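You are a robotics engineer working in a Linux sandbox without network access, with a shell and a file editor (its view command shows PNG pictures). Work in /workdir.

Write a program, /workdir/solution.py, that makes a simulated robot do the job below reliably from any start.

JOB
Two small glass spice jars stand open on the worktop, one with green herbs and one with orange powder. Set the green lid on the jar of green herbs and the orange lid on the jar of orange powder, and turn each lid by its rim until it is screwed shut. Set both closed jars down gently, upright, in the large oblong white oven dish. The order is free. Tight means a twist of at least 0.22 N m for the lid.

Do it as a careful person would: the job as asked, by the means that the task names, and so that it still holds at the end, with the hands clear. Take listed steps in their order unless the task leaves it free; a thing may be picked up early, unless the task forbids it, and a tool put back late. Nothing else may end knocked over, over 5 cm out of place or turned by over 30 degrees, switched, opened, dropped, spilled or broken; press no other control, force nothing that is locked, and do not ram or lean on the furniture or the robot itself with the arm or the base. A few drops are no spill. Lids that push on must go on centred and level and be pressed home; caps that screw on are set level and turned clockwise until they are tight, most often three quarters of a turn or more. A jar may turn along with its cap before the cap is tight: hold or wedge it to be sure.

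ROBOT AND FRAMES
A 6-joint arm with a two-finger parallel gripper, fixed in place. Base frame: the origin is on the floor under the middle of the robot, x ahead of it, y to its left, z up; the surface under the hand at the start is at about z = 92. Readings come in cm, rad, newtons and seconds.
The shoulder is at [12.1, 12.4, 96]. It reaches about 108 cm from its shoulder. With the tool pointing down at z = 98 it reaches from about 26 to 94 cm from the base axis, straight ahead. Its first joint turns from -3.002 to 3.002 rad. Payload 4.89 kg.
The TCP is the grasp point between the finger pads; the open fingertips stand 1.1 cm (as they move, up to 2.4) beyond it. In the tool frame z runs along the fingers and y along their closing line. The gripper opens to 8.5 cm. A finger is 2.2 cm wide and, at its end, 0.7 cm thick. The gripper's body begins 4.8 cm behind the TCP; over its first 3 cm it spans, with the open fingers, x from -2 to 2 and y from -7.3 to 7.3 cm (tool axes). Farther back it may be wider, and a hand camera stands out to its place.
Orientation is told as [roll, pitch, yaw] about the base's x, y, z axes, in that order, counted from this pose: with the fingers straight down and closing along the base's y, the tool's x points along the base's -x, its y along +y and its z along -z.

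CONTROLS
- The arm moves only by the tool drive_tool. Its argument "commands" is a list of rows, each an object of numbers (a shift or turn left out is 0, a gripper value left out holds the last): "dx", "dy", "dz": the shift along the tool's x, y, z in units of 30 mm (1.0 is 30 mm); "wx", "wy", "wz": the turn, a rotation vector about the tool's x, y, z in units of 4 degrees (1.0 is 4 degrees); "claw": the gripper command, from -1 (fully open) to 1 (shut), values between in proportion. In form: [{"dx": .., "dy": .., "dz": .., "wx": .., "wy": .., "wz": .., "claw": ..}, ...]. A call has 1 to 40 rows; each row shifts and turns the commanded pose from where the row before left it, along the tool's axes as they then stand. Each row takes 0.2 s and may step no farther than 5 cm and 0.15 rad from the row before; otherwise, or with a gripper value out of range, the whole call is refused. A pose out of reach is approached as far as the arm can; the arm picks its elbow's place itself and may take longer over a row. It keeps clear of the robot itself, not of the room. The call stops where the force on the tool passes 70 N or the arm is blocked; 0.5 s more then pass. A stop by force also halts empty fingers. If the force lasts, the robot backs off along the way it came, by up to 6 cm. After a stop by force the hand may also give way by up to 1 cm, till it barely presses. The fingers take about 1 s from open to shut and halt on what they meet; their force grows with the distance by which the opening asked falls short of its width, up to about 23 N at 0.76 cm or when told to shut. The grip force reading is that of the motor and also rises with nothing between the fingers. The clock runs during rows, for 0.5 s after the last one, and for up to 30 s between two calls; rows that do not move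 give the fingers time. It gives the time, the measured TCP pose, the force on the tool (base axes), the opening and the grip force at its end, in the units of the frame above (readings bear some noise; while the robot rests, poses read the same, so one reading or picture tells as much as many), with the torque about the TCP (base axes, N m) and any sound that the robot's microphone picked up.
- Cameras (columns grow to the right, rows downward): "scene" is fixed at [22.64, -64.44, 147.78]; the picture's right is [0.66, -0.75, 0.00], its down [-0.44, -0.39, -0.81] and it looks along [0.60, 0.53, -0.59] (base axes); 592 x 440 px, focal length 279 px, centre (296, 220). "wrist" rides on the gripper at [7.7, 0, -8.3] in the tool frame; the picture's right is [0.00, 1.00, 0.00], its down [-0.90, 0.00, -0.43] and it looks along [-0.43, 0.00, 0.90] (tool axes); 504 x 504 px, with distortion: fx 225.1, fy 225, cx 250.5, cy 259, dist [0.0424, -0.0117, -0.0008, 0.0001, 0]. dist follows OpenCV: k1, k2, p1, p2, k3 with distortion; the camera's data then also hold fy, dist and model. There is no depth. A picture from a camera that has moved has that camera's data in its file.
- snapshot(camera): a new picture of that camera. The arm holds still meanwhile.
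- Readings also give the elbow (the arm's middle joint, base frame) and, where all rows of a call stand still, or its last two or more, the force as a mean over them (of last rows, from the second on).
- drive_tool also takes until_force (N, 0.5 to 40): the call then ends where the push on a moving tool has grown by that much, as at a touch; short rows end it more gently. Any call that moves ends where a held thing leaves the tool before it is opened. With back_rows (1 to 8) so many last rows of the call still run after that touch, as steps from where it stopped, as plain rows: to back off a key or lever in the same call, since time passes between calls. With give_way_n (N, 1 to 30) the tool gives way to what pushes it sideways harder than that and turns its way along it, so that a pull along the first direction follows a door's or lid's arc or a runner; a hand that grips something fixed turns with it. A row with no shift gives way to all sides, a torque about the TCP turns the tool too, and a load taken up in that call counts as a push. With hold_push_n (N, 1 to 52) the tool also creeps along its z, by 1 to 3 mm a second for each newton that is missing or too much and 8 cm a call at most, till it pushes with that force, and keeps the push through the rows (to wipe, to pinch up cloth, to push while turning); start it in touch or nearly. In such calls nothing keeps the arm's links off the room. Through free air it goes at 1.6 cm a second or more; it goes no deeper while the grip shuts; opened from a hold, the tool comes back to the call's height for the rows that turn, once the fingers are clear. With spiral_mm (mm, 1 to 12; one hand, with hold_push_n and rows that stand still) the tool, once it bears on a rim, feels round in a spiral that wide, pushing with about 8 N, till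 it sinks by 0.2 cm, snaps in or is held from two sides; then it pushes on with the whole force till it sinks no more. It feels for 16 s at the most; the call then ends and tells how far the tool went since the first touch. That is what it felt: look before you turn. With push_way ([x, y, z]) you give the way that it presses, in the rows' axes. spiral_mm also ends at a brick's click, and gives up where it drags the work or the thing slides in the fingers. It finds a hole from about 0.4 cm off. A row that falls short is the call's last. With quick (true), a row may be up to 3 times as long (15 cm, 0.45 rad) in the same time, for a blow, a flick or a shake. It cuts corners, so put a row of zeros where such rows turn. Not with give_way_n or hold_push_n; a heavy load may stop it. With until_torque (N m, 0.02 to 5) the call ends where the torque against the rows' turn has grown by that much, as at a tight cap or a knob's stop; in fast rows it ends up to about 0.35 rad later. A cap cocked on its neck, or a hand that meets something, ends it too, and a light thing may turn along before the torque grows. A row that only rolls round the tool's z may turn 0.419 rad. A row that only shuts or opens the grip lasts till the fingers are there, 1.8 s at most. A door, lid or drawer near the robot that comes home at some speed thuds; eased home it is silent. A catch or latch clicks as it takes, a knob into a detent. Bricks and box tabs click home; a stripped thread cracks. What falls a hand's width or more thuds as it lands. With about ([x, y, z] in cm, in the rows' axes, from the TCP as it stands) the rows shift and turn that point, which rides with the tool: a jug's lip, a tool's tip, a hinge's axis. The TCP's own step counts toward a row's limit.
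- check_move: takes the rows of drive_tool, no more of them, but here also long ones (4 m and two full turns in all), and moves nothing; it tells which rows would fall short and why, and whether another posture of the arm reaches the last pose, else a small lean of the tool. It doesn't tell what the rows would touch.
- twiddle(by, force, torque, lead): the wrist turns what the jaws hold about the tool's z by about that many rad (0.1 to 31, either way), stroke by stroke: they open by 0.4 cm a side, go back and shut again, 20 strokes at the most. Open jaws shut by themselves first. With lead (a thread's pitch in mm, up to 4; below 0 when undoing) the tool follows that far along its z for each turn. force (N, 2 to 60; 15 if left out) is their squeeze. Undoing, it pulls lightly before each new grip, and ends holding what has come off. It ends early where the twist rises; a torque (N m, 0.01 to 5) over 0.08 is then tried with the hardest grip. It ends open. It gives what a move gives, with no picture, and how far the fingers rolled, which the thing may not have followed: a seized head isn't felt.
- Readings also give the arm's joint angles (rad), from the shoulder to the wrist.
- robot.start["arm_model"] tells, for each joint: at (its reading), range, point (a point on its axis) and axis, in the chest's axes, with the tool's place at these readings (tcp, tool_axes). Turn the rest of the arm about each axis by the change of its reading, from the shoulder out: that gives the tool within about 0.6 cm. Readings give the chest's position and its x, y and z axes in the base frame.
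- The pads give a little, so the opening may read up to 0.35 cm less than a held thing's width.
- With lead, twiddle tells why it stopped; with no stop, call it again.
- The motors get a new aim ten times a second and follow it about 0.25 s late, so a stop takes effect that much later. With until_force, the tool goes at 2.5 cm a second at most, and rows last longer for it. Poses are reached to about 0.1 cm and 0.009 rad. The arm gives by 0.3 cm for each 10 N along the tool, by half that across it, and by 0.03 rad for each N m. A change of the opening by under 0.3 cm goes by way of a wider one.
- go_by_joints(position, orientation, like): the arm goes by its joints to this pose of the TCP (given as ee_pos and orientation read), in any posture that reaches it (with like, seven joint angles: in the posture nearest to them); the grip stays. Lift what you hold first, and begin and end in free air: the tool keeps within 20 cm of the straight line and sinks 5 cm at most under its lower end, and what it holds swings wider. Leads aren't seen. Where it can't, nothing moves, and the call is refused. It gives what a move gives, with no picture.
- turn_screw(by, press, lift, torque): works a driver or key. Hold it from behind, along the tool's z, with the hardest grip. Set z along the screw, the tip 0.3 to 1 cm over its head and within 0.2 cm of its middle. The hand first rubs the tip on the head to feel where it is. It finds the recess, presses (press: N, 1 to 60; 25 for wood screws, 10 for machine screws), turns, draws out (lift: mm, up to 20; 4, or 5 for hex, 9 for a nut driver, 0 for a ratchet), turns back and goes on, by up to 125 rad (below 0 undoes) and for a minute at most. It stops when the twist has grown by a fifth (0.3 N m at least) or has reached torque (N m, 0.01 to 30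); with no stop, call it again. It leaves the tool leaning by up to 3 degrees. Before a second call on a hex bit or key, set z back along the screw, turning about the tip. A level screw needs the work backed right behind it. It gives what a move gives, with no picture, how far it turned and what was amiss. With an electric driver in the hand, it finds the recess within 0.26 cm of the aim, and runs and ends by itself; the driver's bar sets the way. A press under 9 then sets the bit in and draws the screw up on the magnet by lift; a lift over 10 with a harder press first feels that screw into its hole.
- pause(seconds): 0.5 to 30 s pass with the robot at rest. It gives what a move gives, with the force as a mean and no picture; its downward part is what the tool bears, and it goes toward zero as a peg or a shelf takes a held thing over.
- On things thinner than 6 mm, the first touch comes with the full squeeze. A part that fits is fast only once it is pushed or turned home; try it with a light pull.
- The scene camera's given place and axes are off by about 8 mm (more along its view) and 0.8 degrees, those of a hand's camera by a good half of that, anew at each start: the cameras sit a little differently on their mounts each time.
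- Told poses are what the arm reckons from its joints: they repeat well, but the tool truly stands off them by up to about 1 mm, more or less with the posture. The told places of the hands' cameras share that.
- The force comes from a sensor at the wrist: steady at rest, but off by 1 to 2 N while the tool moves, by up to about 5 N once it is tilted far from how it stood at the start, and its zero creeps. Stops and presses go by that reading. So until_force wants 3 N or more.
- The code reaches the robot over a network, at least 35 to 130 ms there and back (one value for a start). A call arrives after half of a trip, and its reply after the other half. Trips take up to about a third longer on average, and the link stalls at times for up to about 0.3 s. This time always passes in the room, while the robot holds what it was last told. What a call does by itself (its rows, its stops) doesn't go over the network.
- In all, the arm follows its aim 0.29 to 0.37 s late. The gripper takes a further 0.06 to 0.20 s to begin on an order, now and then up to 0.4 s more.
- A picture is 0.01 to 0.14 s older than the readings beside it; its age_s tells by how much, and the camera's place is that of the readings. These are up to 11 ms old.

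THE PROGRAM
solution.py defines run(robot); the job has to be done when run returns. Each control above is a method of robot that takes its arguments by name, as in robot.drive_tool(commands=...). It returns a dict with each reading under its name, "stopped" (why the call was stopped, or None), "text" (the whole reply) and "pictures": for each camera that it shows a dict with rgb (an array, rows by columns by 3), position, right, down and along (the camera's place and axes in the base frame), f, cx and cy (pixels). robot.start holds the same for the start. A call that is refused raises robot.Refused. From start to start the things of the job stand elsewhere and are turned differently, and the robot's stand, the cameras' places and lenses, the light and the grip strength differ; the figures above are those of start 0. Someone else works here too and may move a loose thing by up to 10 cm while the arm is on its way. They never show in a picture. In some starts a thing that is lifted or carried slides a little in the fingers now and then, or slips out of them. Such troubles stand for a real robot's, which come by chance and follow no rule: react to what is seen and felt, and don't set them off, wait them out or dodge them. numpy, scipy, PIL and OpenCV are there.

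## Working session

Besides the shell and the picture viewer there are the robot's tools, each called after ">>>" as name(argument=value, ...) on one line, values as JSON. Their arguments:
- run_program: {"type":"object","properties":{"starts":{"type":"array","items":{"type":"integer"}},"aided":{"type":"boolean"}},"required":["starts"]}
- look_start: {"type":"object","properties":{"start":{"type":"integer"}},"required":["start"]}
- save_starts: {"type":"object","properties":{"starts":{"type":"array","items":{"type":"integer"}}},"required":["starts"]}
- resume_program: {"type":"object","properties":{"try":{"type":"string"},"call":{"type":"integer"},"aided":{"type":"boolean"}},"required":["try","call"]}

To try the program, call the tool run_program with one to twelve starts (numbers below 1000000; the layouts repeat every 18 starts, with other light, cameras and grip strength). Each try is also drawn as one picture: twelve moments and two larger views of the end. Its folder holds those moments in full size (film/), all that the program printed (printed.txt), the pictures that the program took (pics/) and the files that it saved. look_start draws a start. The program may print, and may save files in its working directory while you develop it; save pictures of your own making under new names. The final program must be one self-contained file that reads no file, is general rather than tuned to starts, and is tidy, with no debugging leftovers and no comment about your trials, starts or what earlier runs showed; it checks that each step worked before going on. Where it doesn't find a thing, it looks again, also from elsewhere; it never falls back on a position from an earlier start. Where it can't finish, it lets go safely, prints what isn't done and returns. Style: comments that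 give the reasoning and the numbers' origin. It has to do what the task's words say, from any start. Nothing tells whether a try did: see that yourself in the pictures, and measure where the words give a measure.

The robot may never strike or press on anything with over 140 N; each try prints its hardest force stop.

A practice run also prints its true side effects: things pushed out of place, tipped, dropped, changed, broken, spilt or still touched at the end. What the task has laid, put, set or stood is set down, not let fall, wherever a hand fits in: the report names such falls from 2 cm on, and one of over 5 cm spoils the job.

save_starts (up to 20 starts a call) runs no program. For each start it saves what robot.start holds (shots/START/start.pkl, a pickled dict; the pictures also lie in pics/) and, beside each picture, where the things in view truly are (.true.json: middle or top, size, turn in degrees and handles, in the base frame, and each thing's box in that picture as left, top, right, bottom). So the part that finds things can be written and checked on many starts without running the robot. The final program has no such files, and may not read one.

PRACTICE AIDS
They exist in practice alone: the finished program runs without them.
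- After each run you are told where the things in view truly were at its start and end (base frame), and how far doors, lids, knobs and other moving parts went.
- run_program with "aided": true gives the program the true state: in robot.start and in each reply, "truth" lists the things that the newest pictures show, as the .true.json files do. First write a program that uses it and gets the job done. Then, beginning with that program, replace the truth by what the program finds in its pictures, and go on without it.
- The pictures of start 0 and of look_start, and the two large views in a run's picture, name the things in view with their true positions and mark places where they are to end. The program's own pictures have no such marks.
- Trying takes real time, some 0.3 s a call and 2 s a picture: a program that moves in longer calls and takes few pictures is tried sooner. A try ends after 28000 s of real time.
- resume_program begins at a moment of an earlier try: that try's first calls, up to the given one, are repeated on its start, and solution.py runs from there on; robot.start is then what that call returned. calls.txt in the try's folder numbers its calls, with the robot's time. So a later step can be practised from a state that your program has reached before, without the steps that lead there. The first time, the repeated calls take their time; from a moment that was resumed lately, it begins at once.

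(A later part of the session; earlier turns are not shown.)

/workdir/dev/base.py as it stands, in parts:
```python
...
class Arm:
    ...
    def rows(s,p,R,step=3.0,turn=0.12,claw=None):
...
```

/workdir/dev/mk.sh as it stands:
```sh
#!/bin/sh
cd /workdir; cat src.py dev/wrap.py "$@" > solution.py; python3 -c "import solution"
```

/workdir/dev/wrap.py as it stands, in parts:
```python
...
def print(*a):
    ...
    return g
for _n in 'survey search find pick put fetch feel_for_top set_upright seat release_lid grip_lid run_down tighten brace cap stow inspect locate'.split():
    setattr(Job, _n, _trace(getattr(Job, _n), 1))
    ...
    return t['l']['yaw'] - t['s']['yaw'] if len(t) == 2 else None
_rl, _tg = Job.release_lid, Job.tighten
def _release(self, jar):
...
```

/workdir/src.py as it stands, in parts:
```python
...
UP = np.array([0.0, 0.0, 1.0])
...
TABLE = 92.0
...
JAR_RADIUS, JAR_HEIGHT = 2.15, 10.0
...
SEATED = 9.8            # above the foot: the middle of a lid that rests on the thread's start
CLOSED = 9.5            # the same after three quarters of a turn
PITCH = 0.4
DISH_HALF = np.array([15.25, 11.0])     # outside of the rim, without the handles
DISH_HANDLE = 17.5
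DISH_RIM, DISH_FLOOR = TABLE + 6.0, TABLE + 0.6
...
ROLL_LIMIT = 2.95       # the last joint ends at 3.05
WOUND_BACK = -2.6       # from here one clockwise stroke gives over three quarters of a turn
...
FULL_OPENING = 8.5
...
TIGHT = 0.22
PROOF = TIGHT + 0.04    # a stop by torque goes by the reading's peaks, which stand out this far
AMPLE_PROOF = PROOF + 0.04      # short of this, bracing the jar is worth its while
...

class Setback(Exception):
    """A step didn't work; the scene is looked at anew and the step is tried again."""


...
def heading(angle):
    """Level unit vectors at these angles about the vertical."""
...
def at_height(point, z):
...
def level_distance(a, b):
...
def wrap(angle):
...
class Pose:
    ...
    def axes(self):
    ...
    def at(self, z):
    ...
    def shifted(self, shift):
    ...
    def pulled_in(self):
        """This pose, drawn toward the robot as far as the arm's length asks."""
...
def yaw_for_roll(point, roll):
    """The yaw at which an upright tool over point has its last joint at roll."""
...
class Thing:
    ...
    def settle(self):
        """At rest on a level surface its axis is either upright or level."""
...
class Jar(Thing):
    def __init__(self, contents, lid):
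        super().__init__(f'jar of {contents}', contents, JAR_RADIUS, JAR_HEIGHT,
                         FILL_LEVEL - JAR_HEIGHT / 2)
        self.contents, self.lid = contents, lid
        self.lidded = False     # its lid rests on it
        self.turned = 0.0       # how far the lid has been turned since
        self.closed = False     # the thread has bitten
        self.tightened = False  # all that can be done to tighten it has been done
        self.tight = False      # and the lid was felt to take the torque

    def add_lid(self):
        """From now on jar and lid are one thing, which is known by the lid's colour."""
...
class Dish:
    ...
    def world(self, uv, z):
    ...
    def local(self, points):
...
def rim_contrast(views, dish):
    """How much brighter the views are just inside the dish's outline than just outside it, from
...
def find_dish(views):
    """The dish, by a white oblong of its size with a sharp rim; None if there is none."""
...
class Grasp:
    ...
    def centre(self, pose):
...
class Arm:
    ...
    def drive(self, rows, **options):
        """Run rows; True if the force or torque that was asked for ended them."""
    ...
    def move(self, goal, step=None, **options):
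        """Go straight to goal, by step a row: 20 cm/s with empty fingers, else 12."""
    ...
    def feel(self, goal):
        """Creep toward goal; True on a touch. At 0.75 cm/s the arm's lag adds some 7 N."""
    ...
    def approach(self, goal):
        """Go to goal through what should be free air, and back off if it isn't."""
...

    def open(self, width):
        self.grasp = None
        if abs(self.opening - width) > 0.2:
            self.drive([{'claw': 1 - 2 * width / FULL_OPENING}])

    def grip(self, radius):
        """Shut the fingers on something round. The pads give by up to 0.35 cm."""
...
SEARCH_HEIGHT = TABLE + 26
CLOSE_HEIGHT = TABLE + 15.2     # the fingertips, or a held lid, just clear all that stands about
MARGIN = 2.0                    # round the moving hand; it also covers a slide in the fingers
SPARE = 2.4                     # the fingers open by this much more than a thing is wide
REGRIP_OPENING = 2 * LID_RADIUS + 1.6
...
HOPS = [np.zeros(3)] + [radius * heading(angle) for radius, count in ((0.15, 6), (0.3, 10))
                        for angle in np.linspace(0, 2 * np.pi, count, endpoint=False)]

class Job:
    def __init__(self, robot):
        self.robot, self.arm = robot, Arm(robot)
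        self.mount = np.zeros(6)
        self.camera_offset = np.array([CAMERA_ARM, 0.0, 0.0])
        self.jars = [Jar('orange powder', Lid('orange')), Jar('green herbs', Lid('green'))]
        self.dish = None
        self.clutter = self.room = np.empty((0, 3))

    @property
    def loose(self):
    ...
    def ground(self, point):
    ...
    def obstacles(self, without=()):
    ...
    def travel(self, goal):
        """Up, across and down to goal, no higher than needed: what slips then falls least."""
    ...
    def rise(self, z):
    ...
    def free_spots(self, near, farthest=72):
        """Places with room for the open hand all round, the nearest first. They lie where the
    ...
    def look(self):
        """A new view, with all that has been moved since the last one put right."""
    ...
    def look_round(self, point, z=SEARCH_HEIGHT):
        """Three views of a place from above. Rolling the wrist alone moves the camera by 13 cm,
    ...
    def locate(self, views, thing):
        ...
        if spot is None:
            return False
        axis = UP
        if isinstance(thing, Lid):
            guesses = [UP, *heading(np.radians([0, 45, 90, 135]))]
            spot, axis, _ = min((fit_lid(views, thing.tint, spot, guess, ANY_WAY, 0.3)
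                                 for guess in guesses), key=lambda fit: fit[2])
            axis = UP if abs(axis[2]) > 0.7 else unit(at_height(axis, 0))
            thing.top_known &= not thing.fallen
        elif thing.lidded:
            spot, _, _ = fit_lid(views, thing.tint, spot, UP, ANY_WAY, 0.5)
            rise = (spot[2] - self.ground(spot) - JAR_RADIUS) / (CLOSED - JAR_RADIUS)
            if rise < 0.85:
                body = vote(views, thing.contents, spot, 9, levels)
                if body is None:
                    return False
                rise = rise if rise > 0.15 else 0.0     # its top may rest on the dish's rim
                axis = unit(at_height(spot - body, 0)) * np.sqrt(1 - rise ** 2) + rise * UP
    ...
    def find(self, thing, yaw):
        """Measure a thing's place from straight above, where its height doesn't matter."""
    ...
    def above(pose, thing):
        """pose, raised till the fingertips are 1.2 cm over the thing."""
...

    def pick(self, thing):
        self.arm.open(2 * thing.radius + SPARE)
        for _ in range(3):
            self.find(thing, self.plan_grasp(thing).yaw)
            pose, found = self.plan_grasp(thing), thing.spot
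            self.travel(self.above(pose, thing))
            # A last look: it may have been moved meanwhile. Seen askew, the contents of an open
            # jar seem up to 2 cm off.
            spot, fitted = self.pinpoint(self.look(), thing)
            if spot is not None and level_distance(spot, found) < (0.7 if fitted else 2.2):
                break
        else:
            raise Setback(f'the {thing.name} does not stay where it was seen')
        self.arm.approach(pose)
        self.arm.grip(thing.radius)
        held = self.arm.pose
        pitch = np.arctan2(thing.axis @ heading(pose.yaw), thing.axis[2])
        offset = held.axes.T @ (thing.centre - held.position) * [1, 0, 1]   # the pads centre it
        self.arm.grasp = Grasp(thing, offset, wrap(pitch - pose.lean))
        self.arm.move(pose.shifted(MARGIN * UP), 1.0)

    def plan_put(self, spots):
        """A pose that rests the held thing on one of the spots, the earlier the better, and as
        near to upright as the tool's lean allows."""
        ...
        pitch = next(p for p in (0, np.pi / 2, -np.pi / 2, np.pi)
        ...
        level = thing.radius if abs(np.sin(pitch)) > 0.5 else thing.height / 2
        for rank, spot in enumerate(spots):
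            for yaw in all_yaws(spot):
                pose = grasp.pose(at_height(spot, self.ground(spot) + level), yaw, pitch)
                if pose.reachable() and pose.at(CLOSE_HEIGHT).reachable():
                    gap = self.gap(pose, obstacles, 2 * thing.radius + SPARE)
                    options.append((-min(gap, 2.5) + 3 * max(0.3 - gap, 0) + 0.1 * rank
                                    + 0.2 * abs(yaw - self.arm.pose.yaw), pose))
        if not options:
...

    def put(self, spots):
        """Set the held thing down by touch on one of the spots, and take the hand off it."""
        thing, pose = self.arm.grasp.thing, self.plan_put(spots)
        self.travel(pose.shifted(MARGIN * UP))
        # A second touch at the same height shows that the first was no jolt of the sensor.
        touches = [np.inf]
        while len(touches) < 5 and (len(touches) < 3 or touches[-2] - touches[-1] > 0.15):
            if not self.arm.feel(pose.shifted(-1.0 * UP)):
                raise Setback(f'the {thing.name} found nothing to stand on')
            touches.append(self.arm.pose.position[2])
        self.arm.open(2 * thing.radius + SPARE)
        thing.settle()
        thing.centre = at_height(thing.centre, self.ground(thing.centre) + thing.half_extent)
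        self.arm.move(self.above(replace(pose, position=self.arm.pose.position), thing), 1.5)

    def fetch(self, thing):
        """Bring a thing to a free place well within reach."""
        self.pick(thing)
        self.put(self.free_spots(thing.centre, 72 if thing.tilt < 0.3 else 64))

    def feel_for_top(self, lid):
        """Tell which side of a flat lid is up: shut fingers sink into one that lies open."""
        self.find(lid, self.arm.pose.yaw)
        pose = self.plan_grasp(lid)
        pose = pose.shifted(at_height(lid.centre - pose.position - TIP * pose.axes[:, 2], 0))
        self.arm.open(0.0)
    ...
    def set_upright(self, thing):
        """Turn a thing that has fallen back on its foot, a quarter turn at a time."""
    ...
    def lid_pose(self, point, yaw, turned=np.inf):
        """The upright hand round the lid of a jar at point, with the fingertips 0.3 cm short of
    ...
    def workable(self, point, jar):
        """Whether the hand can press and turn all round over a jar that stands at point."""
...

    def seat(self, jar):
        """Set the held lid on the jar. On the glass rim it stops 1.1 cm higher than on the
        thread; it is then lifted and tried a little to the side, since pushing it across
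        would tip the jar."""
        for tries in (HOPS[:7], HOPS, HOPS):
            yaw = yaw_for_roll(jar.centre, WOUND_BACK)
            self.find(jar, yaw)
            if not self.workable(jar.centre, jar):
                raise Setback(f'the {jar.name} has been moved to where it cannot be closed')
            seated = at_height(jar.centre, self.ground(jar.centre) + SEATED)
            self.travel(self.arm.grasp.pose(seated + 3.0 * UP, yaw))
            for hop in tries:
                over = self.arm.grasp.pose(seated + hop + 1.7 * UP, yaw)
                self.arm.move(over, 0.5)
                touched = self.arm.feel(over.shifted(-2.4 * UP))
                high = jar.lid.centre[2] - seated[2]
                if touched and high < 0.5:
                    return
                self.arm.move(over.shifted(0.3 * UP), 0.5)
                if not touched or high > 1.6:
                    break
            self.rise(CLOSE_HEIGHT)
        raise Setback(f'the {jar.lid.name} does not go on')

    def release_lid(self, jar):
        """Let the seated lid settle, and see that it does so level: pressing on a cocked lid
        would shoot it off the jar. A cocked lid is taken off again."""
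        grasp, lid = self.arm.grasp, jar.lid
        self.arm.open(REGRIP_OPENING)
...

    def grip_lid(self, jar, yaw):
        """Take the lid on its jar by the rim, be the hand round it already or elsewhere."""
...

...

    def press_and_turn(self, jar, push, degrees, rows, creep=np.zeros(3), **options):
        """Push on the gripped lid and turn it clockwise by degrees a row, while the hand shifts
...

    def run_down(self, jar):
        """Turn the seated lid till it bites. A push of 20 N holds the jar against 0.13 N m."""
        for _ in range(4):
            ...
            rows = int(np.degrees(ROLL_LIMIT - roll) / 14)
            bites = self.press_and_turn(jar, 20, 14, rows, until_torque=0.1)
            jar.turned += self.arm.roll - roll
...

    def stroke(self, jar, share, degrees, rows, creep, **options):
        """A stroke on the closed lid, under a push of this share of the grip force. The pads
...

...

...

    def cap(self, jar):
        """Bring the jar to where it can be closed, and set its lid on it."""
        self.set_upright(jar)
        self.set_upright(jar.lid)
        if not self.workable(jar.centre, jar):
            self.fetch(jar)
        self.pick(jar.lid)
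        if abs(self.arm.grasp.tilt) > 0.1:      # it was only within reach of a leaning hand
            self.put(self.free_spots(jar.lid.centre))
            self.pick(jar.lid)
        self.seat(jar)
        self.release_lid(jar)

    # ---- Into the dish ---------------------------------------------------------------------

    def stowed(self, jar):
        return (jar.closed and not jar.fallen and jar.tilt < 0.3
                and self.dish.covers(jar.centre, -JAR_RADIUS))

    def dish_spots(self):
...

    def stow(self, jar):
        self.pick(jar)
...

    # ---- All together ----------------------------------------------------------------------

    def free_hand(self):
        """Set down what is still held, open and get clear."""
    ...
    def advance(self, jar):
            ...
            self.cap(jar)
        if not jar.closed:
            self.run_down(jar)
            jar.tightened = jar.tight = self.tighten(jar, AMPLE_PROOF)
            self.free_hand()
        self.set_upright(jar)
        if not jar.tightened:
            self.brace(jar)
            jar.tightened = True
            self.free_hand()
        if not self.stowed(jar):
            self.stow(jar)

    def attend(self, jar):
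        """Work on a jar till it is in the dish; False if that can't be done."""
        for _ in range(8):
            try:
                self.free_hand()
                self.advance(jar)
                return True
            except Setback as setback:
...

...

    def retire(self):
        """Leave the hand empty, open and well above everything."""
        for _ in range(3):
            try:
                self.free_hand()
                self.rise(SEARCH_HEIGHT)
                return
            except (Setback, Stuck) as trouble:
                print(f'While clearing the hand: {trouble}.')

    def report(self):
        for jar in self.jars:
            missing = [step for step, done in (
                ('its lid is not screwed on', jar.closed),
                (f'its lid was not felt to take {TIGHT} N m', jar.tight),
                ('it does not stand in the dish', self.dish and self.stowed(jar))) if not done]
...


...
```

>>> resume_program(try="035_start38", call=146, aided=true)

```text
start 38: the program ran to its end; ended at 289 s after 23 calls; force stops 0; side effects: spice jar/cap is still touched; picture: runs/038_start38/film.png
truly, at the start (base frame, cm): spice jar middle [84.5, -17.0, 97.0], turned 89.0 degrees; spice jar middle [56.4, -5.4, 97.0], turned -127.0 degrees; oven dish middle [52.1, -35.4, 95.0], turned -93.0 degrees; lid middle [65.1, 9.9, 92.9], turned -45.0 degrees
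truly, at the end (base frame, cm): spice jar middle [84.5, -17.1, 97.3], turned 90.0 degrees; oven dish middle [52.1, -35.4, 95.0], turned -93.0 degrees; lid middle [84.5, -17.1, 102.1], turned 62.0 degrees; measuring jug middle [94.9, -29.7, 98.3], turned -51.0 degrees; cutlery drawer middle [71.0, -13.9, 76.6], slid to 0.0 (shut 0.0, open 40.0); grey bowl middle [97.8, -51.1, 94.8], turned -45.0 degrees; ring-pull sweet pepper tuna can middle [81.8, -57.1, 98.4], turned -51.0 degrees; ring-pull hot pepper tuna can middle [81.8, -57.2, 94.1], turned -47.0 degrees
truly, parts that move: cutlery drawer slides from 0 (shut) to 400 (open) mm: 0 at the start, 0 to 0 on the way, 0 at the end; towel drawer slides from 0 (shut) to 400 (open) mm: 0 at the start, 0 to 0 on the way, 0 at the end
seated [0.4, 0.9, 0.8] 103.26 [('s', 97.0), ('l', 101.7)]
lifted [-1.4, -1.5, -1.7] 103.59 [('s', 97.3), ('l', 102.1)]
time: 266.1
ee_pos: [84.46, -17.13, 103.59]
orientation: [-0.003, 0.0, 2.216]
ft_force: [0.3, 0.1, -1.7]
mean force: [0.18, -0.04, -1.62]
moment: [0.0, 0.04, 0.01]
opening: 3.91
finger_force: 42.3
joint angles: [-0.384, 0.782, 0.0, 0.747, 1.531, 1.567, -2.601]
elbow: [34.01, -10.6, 126.12]
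joints allow a turn about the tool's z of: [5.585, -0.349]
chest position: [-0.0, 0.0, 96.01]
chest axes: [[1.0, 0.0, 0.0], [0.0, 1.0, 0.0], [0.0, 0.0, 1.0]]
down [-0.1, -0.1, 0.1] 103.27 [('s', 97.0), ('l', 101.8)]
open [-0.2, 0.0, -0.2] 103.27 [('s', 97.0), ('l', 101.7)]
grip [0.4, 0.4, 0.4] 103.28 [('s', 97.0), ('l', 101.8)]
lifted [-1.4, -1.4, -1.5] 103.59 [('s', 97.3), ('l', 102.1)]
```

```bash
cd /workdir && for s in 44 46; do echo == $s; grep -n -B7 -A42 "PRINT Trying" runs/036_start$s/log.txt | cut -c1-200; done
```

```text
== 44
222-   = pinpoint V23 <jar of green herbs [ 70.63 -32.21  97.2 ] ax[0. 0. 1.]> -> [[ 70.72 -32.19 101.5 ],True]
223-   #146 14 until_f=6.00 t 256.8 70.67 -32.16 99.18 o -0.007 0.002 -2.45 F 0.3 0.3 0.2 M -0.03 0.04 0.01 op 6.76 0.1 j6 1.801  s 70.7 -32.3 97.0 -56.0 0 l 70.7 -32.3 101.5 96.0 0
224-   #147 1 t 259.0 70.68 -32.17 99.22 o -0.007 0.002 -2.45 F -0.6 0.3 2.2 M -0.02 -0.06 0.01 op 4.29 35.3 j6 1.799  s 70.6 -32.2 97.0 -57.0 0 l 70.6 -32.2 101.5 96.0 0
225-   #148 2 t 260.1 70.58 -32.17 101.07 o 0.002 -0.002 -2.451 F -0.2 0.1 -1.4 M 0.0 -0.04 -0.01 op 4.29 35.2 j6 1.801  s 70.5 -32.2 98.9 -57.0 1 l 70.5 -32.2 103.3 96.0 1
226-  = plan_put a15 -> P([ 41.03 -39.46  99.82] y-1.90 l0.00)
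227-  #149 3 t 261.6 70.59 -32.19 107.68 o 0.0 -0.002 -2.451 F -1.0 0.0 -1.7 M 0.02 -0.15 -0.01 op 4.29 35.2 j6 1.801  s 70.5 -32.2 105.5 -57.0 0 l 70.5 -32.2 109.9 96.0 0
228-  #150 13 t 263.7 57.61 -35.44 107.74 o 0.003 0.002 -2.201 F -2.0 0.4 0.8 M -0.05 -0.25 0.01 op 0.0 28.8 j6 1.384 STOP8: held thing left
229: PRINT Trying again: the jar of green herbs slipped out of the fingers.
230- #151 1 t 265.6 57.75 -35.36 107.71 o 0.003 0.002 -2.201 F 0.4 0.3 -0.3 M -0.03 0.05 -0.01 op 6.73 0.1 j6 1.386 
231- > set_upright <jar of green herbs [ 57.57 -35.49 105.72] ax[-0. -0.  1.]>
232-  > search <jar of green herbs [ 57.57 -35.49 105.72] ax[-0. -0.  1.]>
233-   #152 3 t 266.9 57.75 -35.34 118.09 o 0.005 0.002 -2.201 F 0.1 -0.4 -0.3 M 0.07 0.02 0.01 op 6.73 0.0 j6 1.386 
234-   #153 6 t 268.8 57.56 -35.54 117.96 o -0.005 0.0 -2.924 F -0.2 0.4 0.3 M -0.05 -0.03 0.0 op 6.73 0.0 j6 2.103 
235-   #154 snap 24
236-     rim [ 0.79 55.  ]
237-   #155 18 t 273.2 57.59 -35.54 117.96 o -0.005 -0.004 -0.81 F -0.1 0.1 0.0 M 0.0 -0.02 0.0 op 6.73 0.0 j6 -0.007 
238-   #156 snap 25
239-     rim [ 0.93 49.59]
240-   #157 18 t 277.7 57.57 -35.53 117.91 o 0.003 -0.007 1.285 F 0.2 0.4 -0.1 M -0.03 0.03 -0.01 op 6.73 0.0 j6 -2.105 
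241-   #158 snap 26
242-     rim [ 0.98 57.  ]
243-   > locate [V24,V25,V26] <jar of green herbs [ 57.57 -35.49 105.72] ax[-0. -0.  1.]>
244-    = fit_lid [V24,V25,V26] green lid [ 66.12 -34.2  100.63] [0. 0. 1.] a3 0.50 -> [[ 65.95 -34.2  101.56],[0.07 0.03 1.  ],0.48]
245-   < locate True
246- > stow <jar of green herbs [ 65.95 -34.2   97.2 ] ax[0. 0. 1.]>
247-  > pick <jar of green herbs [ 65.95 -34.2   97.2 ] ax[0. 0. 1.]>
248-   = plan_grasp <jar of green herbs [ 65.95 -34.2   97.2 ] ax[0. 0. 1.]> -> P([ 65.95 -34.2   99.1 ] y1.29 l0.00)
249-   > find <jar of green herbs [ 65.95 -34.2   97.2 ] ax[0. 0. 1.]> 1.29
250-    #159 4 t 279.6 67.56 -26.38 117.9 o 0.0 0.004 1.281 F -0.9 0.2 0.5 M -0.01 -0.14 0.0 op 6.73 0.0 j6 -1.887 
251-    #160 3 t 280.9 67.47 -26.48 107.19 o 0.002 0.0 1.29 F -0.3 0.0 0.8 M 0.01 -0.05 0.01 op 6.73 0.1 j6 -1.897 
252-    #161 snap 27
253-     = fit_lid [V27] green lid [ 65.95 -34.2  101.5 ] [0. 0. 1.] a2 -> [[ 65.99 -34.22 101.5 ],[0. 0. 1.],0.09]
254-    = pinpoint V27 <jar of green herbs [ 65.95 -34.2   97.2 ] ax[0. 0. 1.]> -> [[ 65.99 -34.22 101.5 ],True]
255-   = plan_grasp <jar of green herbs [ 65.99 -34.22  97.2 ] ax[0. 0. 1.]> -> P([ 65.99 -34.22  99.1 ] y1.29 l0.00)
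256-   #162 2 t 282.2 66.08 -34.21 107.22 o 0.0 -0.002 1.29 F -0.1 0.3 0.6 M -0.05 0.0 0.0 op 6.73 0.0 j6 -2.004  s 66.1 -34.3 97.0 -68.0 0 l 66.1 -34.3 101.5 85.0 0
257-   #163 3 until_f=6.00 t 283.5 66.01 -34.24 105.8 o 0.0 0.0 1.29 F -0.6 0.4 0.7 M -0.04 -0.07 0.01 op 6.73 0.0 j6 -2.004  s 66.1 -34.3 97.0 -68.0 0 l 66.1 -34.3 101.5 85.0 0
258-   #164 snap 28
259-    = fit_lid [V28] green lid [ 65.96 -34.18 101.5 ] [0. 0. 1.] a2 -> [[ 65.92 -34.4  101.5 ],[0. 0. 1.],0.67]
260-   = pinpoint V28 <jar of green herbs [ 65.99 -34.22  97.2 ] ax[0. 0. 1.]> -> [[ 65.92 -34.4  101.5 ],True]
261-   #165 14 until_f=6.00 t 287.2 65.99 -34.25 99.11 o 0.0 0.0 1.281 F 0.2 0.1 0.8 M -0.01 0.03 0.0 op 6.73 0.0 j6 -1.995  s 66.1 -34.3 97.0 -68.0 0 l 66.1 -34.3 101.5 85.0 0
262-   #166 1 t 289.4 66.01 -34.25 99.13 o 0.0 0.002 1.281 F -0.1 0.1 1.0 M -0.02 -0.02 0.01 op 4.23 35.3 j6 -1.995  s 66.0 -34.3 97.0 -67.0 0 l 66.0 -34.3 101.5 85.0 0
263-   #167 2 t 290.5 65.97 -34.23 101.06 o 0.002 0.0 1.29 F -0.1 0.2 -2.0 M -0.01 -0.01 -0.01 op 4.15 32.8 j6 -2.004  s 66.0 -34.3 98.9 -62.0 0 l 66.0 -34.3 103.4 91.0 0
264-  = plan_put a15 -> P([ 41.   -39.55  99.73] y1.30 l0.00)
265-  #168 3 t 292.1 65.9 -34.2 107.62 o -0.005 -0.004 1.29 F -0.7 -0.2 -2.0 M 0.04 -0.11 -0.02 op 4.15 32.6 j6 -2.007  s 65.9 -34.3 105.5 -62.0 0 l 65.9 -34.3 109.9 91.0 0
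266-  #169 11 t 295.0 41.0 -39.53 107.66 o 0.002 0.002 1.298 F 0.8 -0.1 -1.4 M 0.04 0.13 0.0 op 4.15 32.9 j6 -2.402  s 41.0 -39.6 105.5 -61.0 0 l 41.0 -39.6 110.0 91.0 0
267-  #170 snap 29
268-    rim [ 0.73 55.03]
269-  = fit_lid [V29] green lid [ 41.01 -39.5  110.03] [0. 0. 1.] a2 -> [[ 40.98 -39.49 109.91],[0. 0. 1.],1.86]
270-  = fit_lid [V29] green lid [ 41.01 -39.5  110.03] [0. 0. 1.] a3 -> [[ 40.9  -39.62 109.99],[0. 0. 1.],1.20]
271-  > put a15
== 46
44-   #30 6 until_f=6.00 t 50.9 72.18 2.97 94.46 o -0.002 0.0 -2.759 F -0.4 -0.3 0.5 M 0.03 -0.06 0.01 op 6.33 0.2 j6 2.601  l 72.1 2.9 92.9 -45.0 0
45-   #31 1 t 53.2 72.18 2.98 94.47 o -0.002 0.0 -2.759 F -0.1 -0.2 0.4 M 0.03 0.0 0.01 op 3.91 35.1 j6 2.601  l 72.1 3.0 92.9 -45.0 0
46-   #32 2 t 54.3 72.13 3.08 96.47 o -0.002 0.0 -2.759 F -0.3 0.0 0.0 M 0.0 -0.04 -0.01 op 3.91 34.5 j6 2.601  l 72.0 3.0 94.9 -45.0 0
47-  > seat <jar of orange powder [ 69. -16.  97.] ax[0. 0. 1.]>
48-   > find <jar of orange powder [ 69. -16.  97.] ax[0. 0. 1.]> 2.15
49-    #33 5 t 56.1 72.11 3.08 107.17 o -0.002 0.0 -2.759 F -0.1 0.1 0.1 M -0.02 -0.03 -0.02 op 3.91 34.1 j6 2.602  l 72.0 3.1 105.6 -45.0 0
50-    #34 40 t 58.0 71.15 1.32 107.21 o 0.002 -0.003 -2.112 F -0.6 -0.3 -0.2 M 0.03 -0.09 -0.01 op 0.0 25.4 j6 1.927 STOP8: held thing left heard: thud l 71.8 2.7 92.9 -11.0 0
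51: PRINT Trying again: the orange lid slipped out of the fingers.
52- #35 1 t 60.0 71.12 1.42 107.2 o 0.002 -0.005 -2.122 F -0.3 0.3 -0.1 M -0.05 -0.05 -0.01 op 6.73 0.1 j6 1.939  l 71.8 2.7 92.9 -11.0 0
53- > cap <jar of orange powder [ 69. -16.  97.] ax[0. 0. 1.]>
54-  > set_upright <jar of orange powder [ 69. -16.  97.] ax[0. 0. 1.]>
55-  > set_upright <orange lid [ 71.14   1.3  105.64] ax[0. 0. 1.]>
56-   > search <orange lid [ 71.14   1.3  105.64] ax[0. 0. 1.]>
57-    #36 3 t 61.4 71.04 1.38 117.99 o 0.003 -0.003 -2.122 F -0.4 0.2 0.3 M -0.06 -0.04 -0.01 op 6.73 0.0 j6 1.939  l 71.8 2.7 92.9 -11.0 0
58-    #37 2 t 62.5 71.2 1.34 118.01 o -0.002 -0.002 -2.285 F 0.3 -0.7 0.2 M 0.08 0.05 0.0 op 6.73 0.1 j6 2.098  l 71.8 2.7 92.9 -11.0 0
59-    #38 snap 13
60-      rim [ 0.8 23. ]
61-    #39 18 t 67.1 71.22 1.31 118.01 o 0.002 0.0 -0.189 F -0.1 -0.3 -0.2 M 0.03 -0.02 0.0 op 6.73 0.0 j6 0.002  l 71.8 2.7 92.9 -11.0 0
62-    #40 snap 14
63-    #41 18 t 71.6 71.24 1.33 117.99 o 0.006 -0.003 1.917 F 0.4 -0.3 0.0 M 0.03 0.04 -0.01 op 6.73 0.1 j6 -2.103  l 71.8 2.7 92.9 -11.0 0
64-    #42 snap 15
65-    > locate [V13,V14,V15] <orange lid [ 71.14   1.3  105.64] ax[0. 0. 1.]>
66-     = fit_lid [V13,V14,V15] orange lid [71.77  2.72 94.  ] [0. 0. 1.] a3 0.30 -> [[71.8   2.79 92.76],[ 0.02 -0.02  1.  ],0.22]
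67-     = fit_lid [V13,V14,V15] orange lid [71.77  2.72 94.  ] [1. 0. 0.] a3 0.30 -> [[71.8   2.79 92.76],[ 0.02 -0.02  1.  ],0.22]
68-     = fit_lid [V13,V14,V15] orange lid [71.77  2.72 94.  ] [0.71 0.71 0.  ] a3 0.30 -> [[71.85  2.84 92.58],[ 0.48  0.35 -0.8 ],0.34]
69-     = fit_lid [V13,V14,V15] orange lid [71.77  2.72 94.  ] [0. 1. 0.] a3 0.30 -> [[71.79  2.86 92.64],[-0.08  0.63 -0.78],0.34]
70-     = fit_lid [V13,V14,V15] orange lid [71.77  2.72 94.  ] [-0.71  0.71  0.  ] a3 0.30 -> [[71.74  2.85 92.69],[-0.46  0.47  0.75],0.38]
71-    < locate True
72-   > feel_for_top <orange lid [71.8   2.79 92.9 ] ax[0. 0. 1.]>
73-    > find <orange lid [71.8   2.79 92.9 ] ax[0. 0. 1.]> 1.92
74-     #43 3 t 73.8 68.64 9.55 117.93 o -0.005 0.006 1.916 F -0.5 0.0 0.2 M 0.0 -0.09 0.0 op 6.73 0.1 j6 -1.977 
75-     #44 3 t 75.1 68.61 9.52 107.27 o -0.002 0.0 1.916 F 0.2 -0.2 0.5 M 0.04 0.03 0.01 op 6.73 0.0 j6 -1.979 
76-     #45 snap 16
77-      = fit_lid [V16] orange lid [71.8   2.79 92.9 ] [0. 0. 1.] a2 -> [[71.79  2.73 92.9 ],[0. 0. 1.],0.19]
78-     = pinpoint V16 <orange lid [71.8   2.79 92.9 ] ax[0. 0. 1.]> -> [[71.79  2.73 92.9 ],True]
79-    = plan_grasp <orange lid [71.79  2.73 92.9 ] ax[0. 0. 1.]> -> P([71.79  2.73 94.46] y1.84 l0.00)
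80-    #46 1 t 77.3 68.6 9.53 107.23 o 0.0 0.0 1.916 F -0.1 -0.2 -0.3 M 0.03 0.0 0.01 op 0.0 28.7 j6 -1.979 
81-    #47 2 t 78.5 71.81 2.75 107.15 o 0.002 -0.002 1.841 F 0.3 0.2 0.3 M -0.04 0.04 0.0 op 0.0 29.0 j6 -2.005  l 71.8 2.7 92.9 -11.0 0
82-    #48 20 until_f=6.00 t 83.2 71.84 2.76 97.44 o 0.0 0.0 1.841 F 0.1 -0.2 0.1 M 0.02 0.0 0.01 op 0.0 28.8 j6 -2.005  l 71.8 2.7 92.9 -11.0 0
83-    #49 16 until_f=4.00 t 86.2 71.83 2.75 96.15 o 0.001 0.0 1.833 F 0.2 0.0 0.5 M 0.0 0.01 0.02 op 0.0 26.1 j6 -1.997 STOP12: force on tool  l 71.8 2.7 92.9 -11.0 0
84-    #50 1 t 87.2 71.84 2.75 97.28 o 0.0 0.0 1.841 F 0.1 -0.6 -0.4 M 0.08 0.01 -0.02 op 0.0 28.8 j6 -2.005  l 71.8 2.7 92.9 -11.0 0
85-  > pick <orange lid [71.79  2.73 92.9 ] ax[0. 0. 1.]>
86-   #51 1 t 88.9 71.84 2.74 97.27 o 0.002 0.0 1.841 F 0.0 -0.1 -0.5 M 0.01 -0.01 -0.01 op 6.33 0.0 j6 -2.005  l 71.8 2.7 92.9 -11.0 0
87-   = plan_grasp <orange lid [71.79  2.73 92.9 ] ax[0. 0. 1.]> -> P([71.79  2.73 94.46] y1.84 l0.00)
88-   > find <orange lid [71.79  2.73 92.9 ] ax[0. 0. 1.]> 1.84
89-    #52 3 t 90.4 71.72 2.73 107.15 o -0.002 0.002 1.841 F 0.0 -0.4 -0.1 M 0.05 0.01 -0.03 op 6.33 0.1 j6 -2.005  l 71.8 2.7 92.9 -11.0 0
90-    #53 2 t 91.5 69.18 9.75 107.28 o -0.002 0.004 1.841 F 0.2 -0.2 -0.3 M 0.03 0.02 0.01 op 6.33 0.0 j6 -1.899 
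91-    #54 snap 17
92-     = fit_lid [V17] orange lid [71.79  2.73 92.9 ] [0. 0. 1.] a2 -> [[71.82  2.79 92.9 ],[0. 0. 1.],0.30]
93-    = pinpoint V17 <orange lid [71.79  2.73 92.9 ] ax[0. 0. 1.]> -> [[71.82  2.79 92.9 ],True]
```

```bash
cd /workdir && python3 - <<'E'
s=open('src.py').read()
def rep(a,b,n=1):
    global s
    assert s.count(a)>=1,(a,s.count(a))
    if n==1: assert s.count(a)==1,(a,s.count(a))
    s=s.replace(a,b)
def between(a,b,new):
    global s
    i=s.index(a); j=s.index(b,i); s=s[:i]+new+s[j:]

between("PROOF = TIGHT + 0.04","\n\nclass Setback",'''PROOF = TIGHT + 0.035   # a stop by torque goes by the reading's peaks, which stand out this far
MAX_PUSH = 42.0         # holds a jar against 0.29 N m; more would only strain the thread
STRONG_GRIP = 27.0      # from this grip force on, the push alone holds it against PROOF
''')
rep("PITCH = 0.4\n","PITCH = 0.4\nJAR_WEIGHT = 1.5\n")
rep("""        self.tight = False      # and the lid was felt to take the torque
""","""        self.tight = False      # and the lid was felt to take the torque
        self.placed = False     # it was set down in the dish, and didn't fall into it
""")
rep('''    def open(self, width):''','''    def weigh(self):
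        """The load on the hand at rest. Its zero differs from one posture to another."""
        self.drive([{}] * 3)
        return -self.reading['mean force'][2]

    def open(self, width):''')

# pick gives the weight
rep('''    def pick(self, thing):
        self.arm.open(''','''    def pick(self, thing):
        """Lift a thing a little; gives the weight that came along."""
        self.arm.open(''')
rep('''        self.arm.approach(pose)
        self.arm.grip(thing.radius)
''','''        self.arm.approach(pose)
        empty = self.arm.weigh()
        self.arm.grip(thing.radius)
''')
rep('''        self.arm.move(pose.shifted(MARGIN * UP), 1.0)

''','''        self.arm.move(pose.shifted(MARGIN * UP), 1.0)
        return self.arm.weigh() - empty

''')
rep('''            thing.top_known &= not thing.fallen
''','''            thing.top_known &= not thing.fallen or spot[2] > TABLE + SEATED - 1
''')

between("    def put(self, spots):","    def fetch(self",'''    def put(self, spots):
        """Set the held thing down on one of the spots, and take the hand off it."""
        thing, pose = self.arm.grasp.thing, self.plan_put(spots)
        try:
            self.travel(pose.shifted(MARGIN * UP))
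        except Setback:
            if self.arm.grasp:
                self.blocked.append(pose.position)
            raise
        self.lower(pose.shifted(-1.0 * UP))
        self.arm.open(2 * thing.radius + SPARE)
        thing.settle()
        thing.centre = at_height(thing.centre, self.ground(thing.centre) + thing.half_extent)
        self.arm.move(self.above(replace(pose, position=self.arm.pose.position), thing), 1.5)

    def lower(self, lowest):
        """Lower what is held till it rests. A second touch at the same height shows that the
        first was no jolt of the sensor."""
        touches = [np.inf]
        while len(touches) < 5 and (len(touches) < 3 or touches[-2] - touches[-1] > 0.15):
            if not self.arm.feel(lowest):
                raise Setback(f'the {self.arm.grasp.thing.name} found nothing to stand on')
            touches.append(self.arm.pose.position[2])

''')
rep('''                    options.append((-min(gap, 2.5) + 3 * max(0.3 - gap, 0) + 0.1 * rank
                                    + 0.2 * abs(yaw - self.arm.pose.yaw), pose))''','''                    options.append((-min(gap, 2.5) + 3 * max(0.3 - gap, 0) + 0.1 * rank + blocked
                                    + 0.2 * abs(yaw - self.arm.pose.yaw), pose))''')
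rep('''        for rank, spot in enumerate(spots):
''','''        for rank, spot in enumerate(spots):
            blocked = sum(max(6 - level_distance(spot, place), 0) for place in self.blocked)
''')
rep('''        self.clutter = self.room = np.empty((0, 3))
''','''        self.clutter = self.room = np.empty((0, 3))
        self.blocked = []       # places where something unseen was in the way
''')

between("    def seat(self, jar):","    def grip_lid(self",'''    def seat(self, jar):
        """Set the held lid on the jar. On the glass rim it stops 1.1 cm higher than on the
        thread; it is then lifted and tried a little to the side, since pushing it across
        would tip the jar. A lid that sits right catches, so that a light pull lifts the jar."""
        for tries in (HOPS[:7], HOPS, HOPS):
            yaw = yaw_for_roll(jar.centre, WOUND_BACK)
            self.find(jar, yaw)
            if not self.workable(jar.centre, jar):
                raise Setback(f'the {jar.name} has been moved to where it cannot be closed')
            seated = at_height(jar.centre, self.ground(jar.centre) + SEATED)
            self.travel(self.arm.grasp.pose(seated + 3.0 * UP, yaw))
            lid_alone = self.arm.weigh()
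            for hop in tries:
                over = self.arm.grasp.pose(seated + hop + 1.7 * UP, yaw)
                self.arm.move(over, 0.5)
                touched = self.arm.feel(over.shifted(-2.6 * UP))
                high = jar.lid.centre[2] - seated[2]
                self.arm.move(over.shifted(0.3 * UP) if high > 0.5
                              else self.arm.pose.shifted(0.5 * UP), 0.5)
                if touched and self.arm.weigh() - lid_alone > JAR_WEIGHT / 2:
                    return
                if not touched or high > 1.6:
                    break
            self.rise(CLOSE_HEIGHT)
        jar.lid.top_known = False
        raise Setback(f'the {jar.lid.name} does not go on')

''')
between("    def press_and_turn(self","    def run_down(self",'''    def press_and_turn(self, jar, push, degrees, rows, torque=None, shove=np.zeros(3)):
        """Push on the gripped lid, with a level shift of shove, and turn it clockwise by degrees
        a row. True if it took this torque, which ends the turn."""
        dx, dy, _ = (self.arm.pose.axes.T @ shove / 3 / 4).tolist()
        self.arm.drive([{'dx': dx, 'dy': dy}] * 4, hold_push_n=push)
        # The stop counts from the twist that the stroke before has left.
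        left = np.clip(self.arm.reading['moment'][2], 0, 0.08)
        stop = {'until_torque': float(torque - left)} if torque else {}
        took = self.arm.drive([{'wz': degrees / 4}] * rows, hold_push_n=push, **stop)
        jar.centre = at_height(self.arm.pose.position, jar.centre[2])
        return took

''')
rep("bites = self.press_and_turn(jar, 20, 14, rows, until_torque=0.1)","bites = self.press_and_turn(jar, 20, 14, rows, 0.12)")
rep("A push of 20 N holds the jar against 0.13 N m.","A push of 20 N holds the jar against 0.14 N m.")
between("    def stroke(self","    def cap(self",'''    def stroke(self, jar, share, degrees, rows, **options):
        """A stroke on the closed lid, under a push of this share of the grip force. The pads
        creep down the lid meanwhile, and are set back before they come to rest on the glass."""
        def sunk():
            return self.lid_pose(jar.centre, 0).position[2] - self.arm.pose.position[2]

        if sunk() > 0.35 or self.arm.roll + np.radians(degrees * rows) > ROLL_LIMIT:
            self.grip_lid(jar, yaw_for_roll(jar.centre, -1.8))
        push = min(share * self.arm.reading['finger_force'], MAX_PUSH)
        return self.press_and_turn(jar, push, degrees, rows, **options) and sunk() < 1.0

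    def tighten(self, jar, strokes, shove=np.zeros(3)):
        """Work the gripped lid with these strokes, and prove it with a slow one."""
        for stroke in strokes:
            self.stroke(jar, *stroke, shove=shove)
        jar.tight = any(self.stroke(jar, 1.35, 6, 10, torque=PROOF, shove=shove) for _ in range(3))

    def brace_spots(self, jar):
        """Places beside the dish's long sides, the best first. Near the middle of a side the
        dish resists most and doesn't turn."""
        options = []
        for u, side in itertools.product((0, -2, 2, -4, 4, -7, 7), (-1, 1)):
            spot = self.dish.world([u, side * (DISH_HALF[1] + JAR_RADIUS + 1.5)], TABLE)
            if level_distance(self.room, spot).min() < 1.5 and self.workable(spot, jar):
                room = self.obstacles([jar, self.dish]).query(spot + UP)[0]
                options.append((abs(u) + 0.1 * level_distance(spot, jar.centre)
                                + 5 * max(6 - room, 0), spot))
        return [spot for _, spot in sorted(options, key=lambda option: option[0])]

    def brace(self, jar):
        """Tighten with the jar pressed against the outside of the dish's rim. The dish slides at
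        about 7 N, and the friction of that much adds some 0.05 N m to what holds the jar."""
        self.carry_to_dish(jar, lambda: self.brace_spots(jar))
        inward = -np.sign(self.dish.local(jar.centre)[1]) * heading(self.dish.angle + np.pi / 2)
        self.grip_lid(jar, yaw_for_roll(jar.centre, WOUND_BACK))
        pose = self.arm.pose
        self.arm.move(pose.shifted(0.3 * UP), 0.3)
        touched = self.arm.feel(pose.shifted(0.3 * UP + 3 * inward))
        self.arm.feel(self.arm.pose.shifted(-1.0 * UP))
        jar.centre = start = at_height(self.arm.pose.position, jar.centre[2])
        if not touched:
            raise Setback('the dish is not where it was seen')
        # The arm gives 0.15 cm for 10 N across, so this shove keeps the dish at its slide.
        self.tighten(jar, BRACED_STROKES, 0.15 * inward)
        self.dish.centre = self.dish.centre + inward * max((jar.centre - start) @ inward - 0.2, 0)

''')
between("    def cap(self","    # ---- Into the dish",'''    def cap(self, jar):
        """Bring the jar to where it can be closed, and set its lid on it."""
        lid = jar.lid
        self.set_upright(jar)
        self.set_upright(lid)
        on_top = lid.centre[2] > jar.centre[2]      # it has slipped, and stayed on the jar
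        if not on_top and not self.workable(jar.centre, jar):
            self.fetch(jar)
        if self.pick(lid) < JAR_WEIGHT / 2 or not on_top:
            if abs(self.arm.grasp.tilt) > 0.1:      # it was only within reach of a leaning hand
                self.put(self.free_spots(lid.centre))
                self.pick(lid)
            self.seat(jar)
        self.lower(self.arm.pose.shifted(-3.0 * UP))
        self.arm.open(REGRIP_OPENING)
        jar.centre = at_height(lid.centre, jar.centre[2])
        jar.add_lid()

''')
rep('''        return (jar.closed and not jar.fallen and jar.tilt < 0.3''','''        return (jar.placed and not jar.fallen and jar.tilt < 0.3''')
between("    def stow(self","    # ---- All together",'''    def carry_to_dish(self, jar, spots):
        """Put the jar on one of spots(), which go with the dish, wherever that is by then."""
        self.pick(jar)
        for _ in range(3):
            pose, dish = self.plan_put(spots()), self.dish
            self.travel(pose.at(DISH_RIM + MARGIN + 0.5 + pose.position[2]
                                - self.ground(pose.position)).pulled_in())
            if rim_contrast([self.look()], self.dish)[0] < 0.45:
                self.dish = find_dish(self.look_round(self.dish.centre)) or self.dish
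            if self.dish is dish:
                break
        self.put(spots())

''')
between("        if not jar.closed:\n            self.run_down","    def attend(self",'''        if not jar.closed:
            self.run_down(jar)
            self.tighten(jar, BRISK_STROKES)
            jar.tightened = jar.tight and self.arm.reading['finger_force'] > STRONG_GRIP
            self.free_hand()
        jar.placed = False
        self.set_upright(jar)
        if not jar.tightened:
            if self.brace_spots(jar):
                self.brace(jar)
            else:
                self.grip_lid(jar, yaw_for_roll(jar.centre, WOUND_BACK))
                self.tighten(jar, BRACED_STROKES)
            jar.tightened = True
            self.free_hand()
        self.carry_to_dish(jar, self.dish_spots)
        jar.placed = True

''')
rep('''

class Job:''','''
# Strokes as the push, in shares of the grip force, degrees a row, and rows. The worktop holds a
# jar against 0.0068 N m for each N of push, and the pads pass on about 1.4 times the grip force.
# Short brisk strokes take a lid further than a steady turn under the same push.
BRISK_STROKES = [(share, 23, 2) for share in (1.1, 1.25, 1.3, 1.4, 1.45)]
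BRACED_STROKES = [(1.3, 23, 2), (1.4, 23, 2), (1.35, 12, 8), (1.45, 23, 2)]


class Job:''')
between("    def retire(self):","    def report(self",'''    def retire(self):
        """Leave the hand empty, open and well above everything. What finds no free place is
        let go on whatever bears it."""
        for last_resort in (False, False, True, True):
            try:
                if last_resort and self.arm.grasp:
                    self.lower(self.arm.pose.at(TABLE))
                    self.arm.open(FULL_OPENING)
                self.free_hand()
                self.rise(SEARCH_HEIGHT)
                return
            except Setback as setback:
                print(f'While clearing the hand: {setback}.')

''')
open('src.py','w').write(s)
w=open('dev/wrap.py').read()
w=w.replace("seat release_lid grip_lid","seat grip_lid").replace("cap stow inspect","cap carry_to_dish inspect")
w=w.replace("Job.release_lid, Job.tighten","Job.cap, Job.tighten").replace("{r} G{","{jar.tight} G{")
open('dev/wrap.py','w').write(w)
E
sh dev/mk.sh; grep -n "stow\b\|release_lid" src.py
```

```text
(no output)
```

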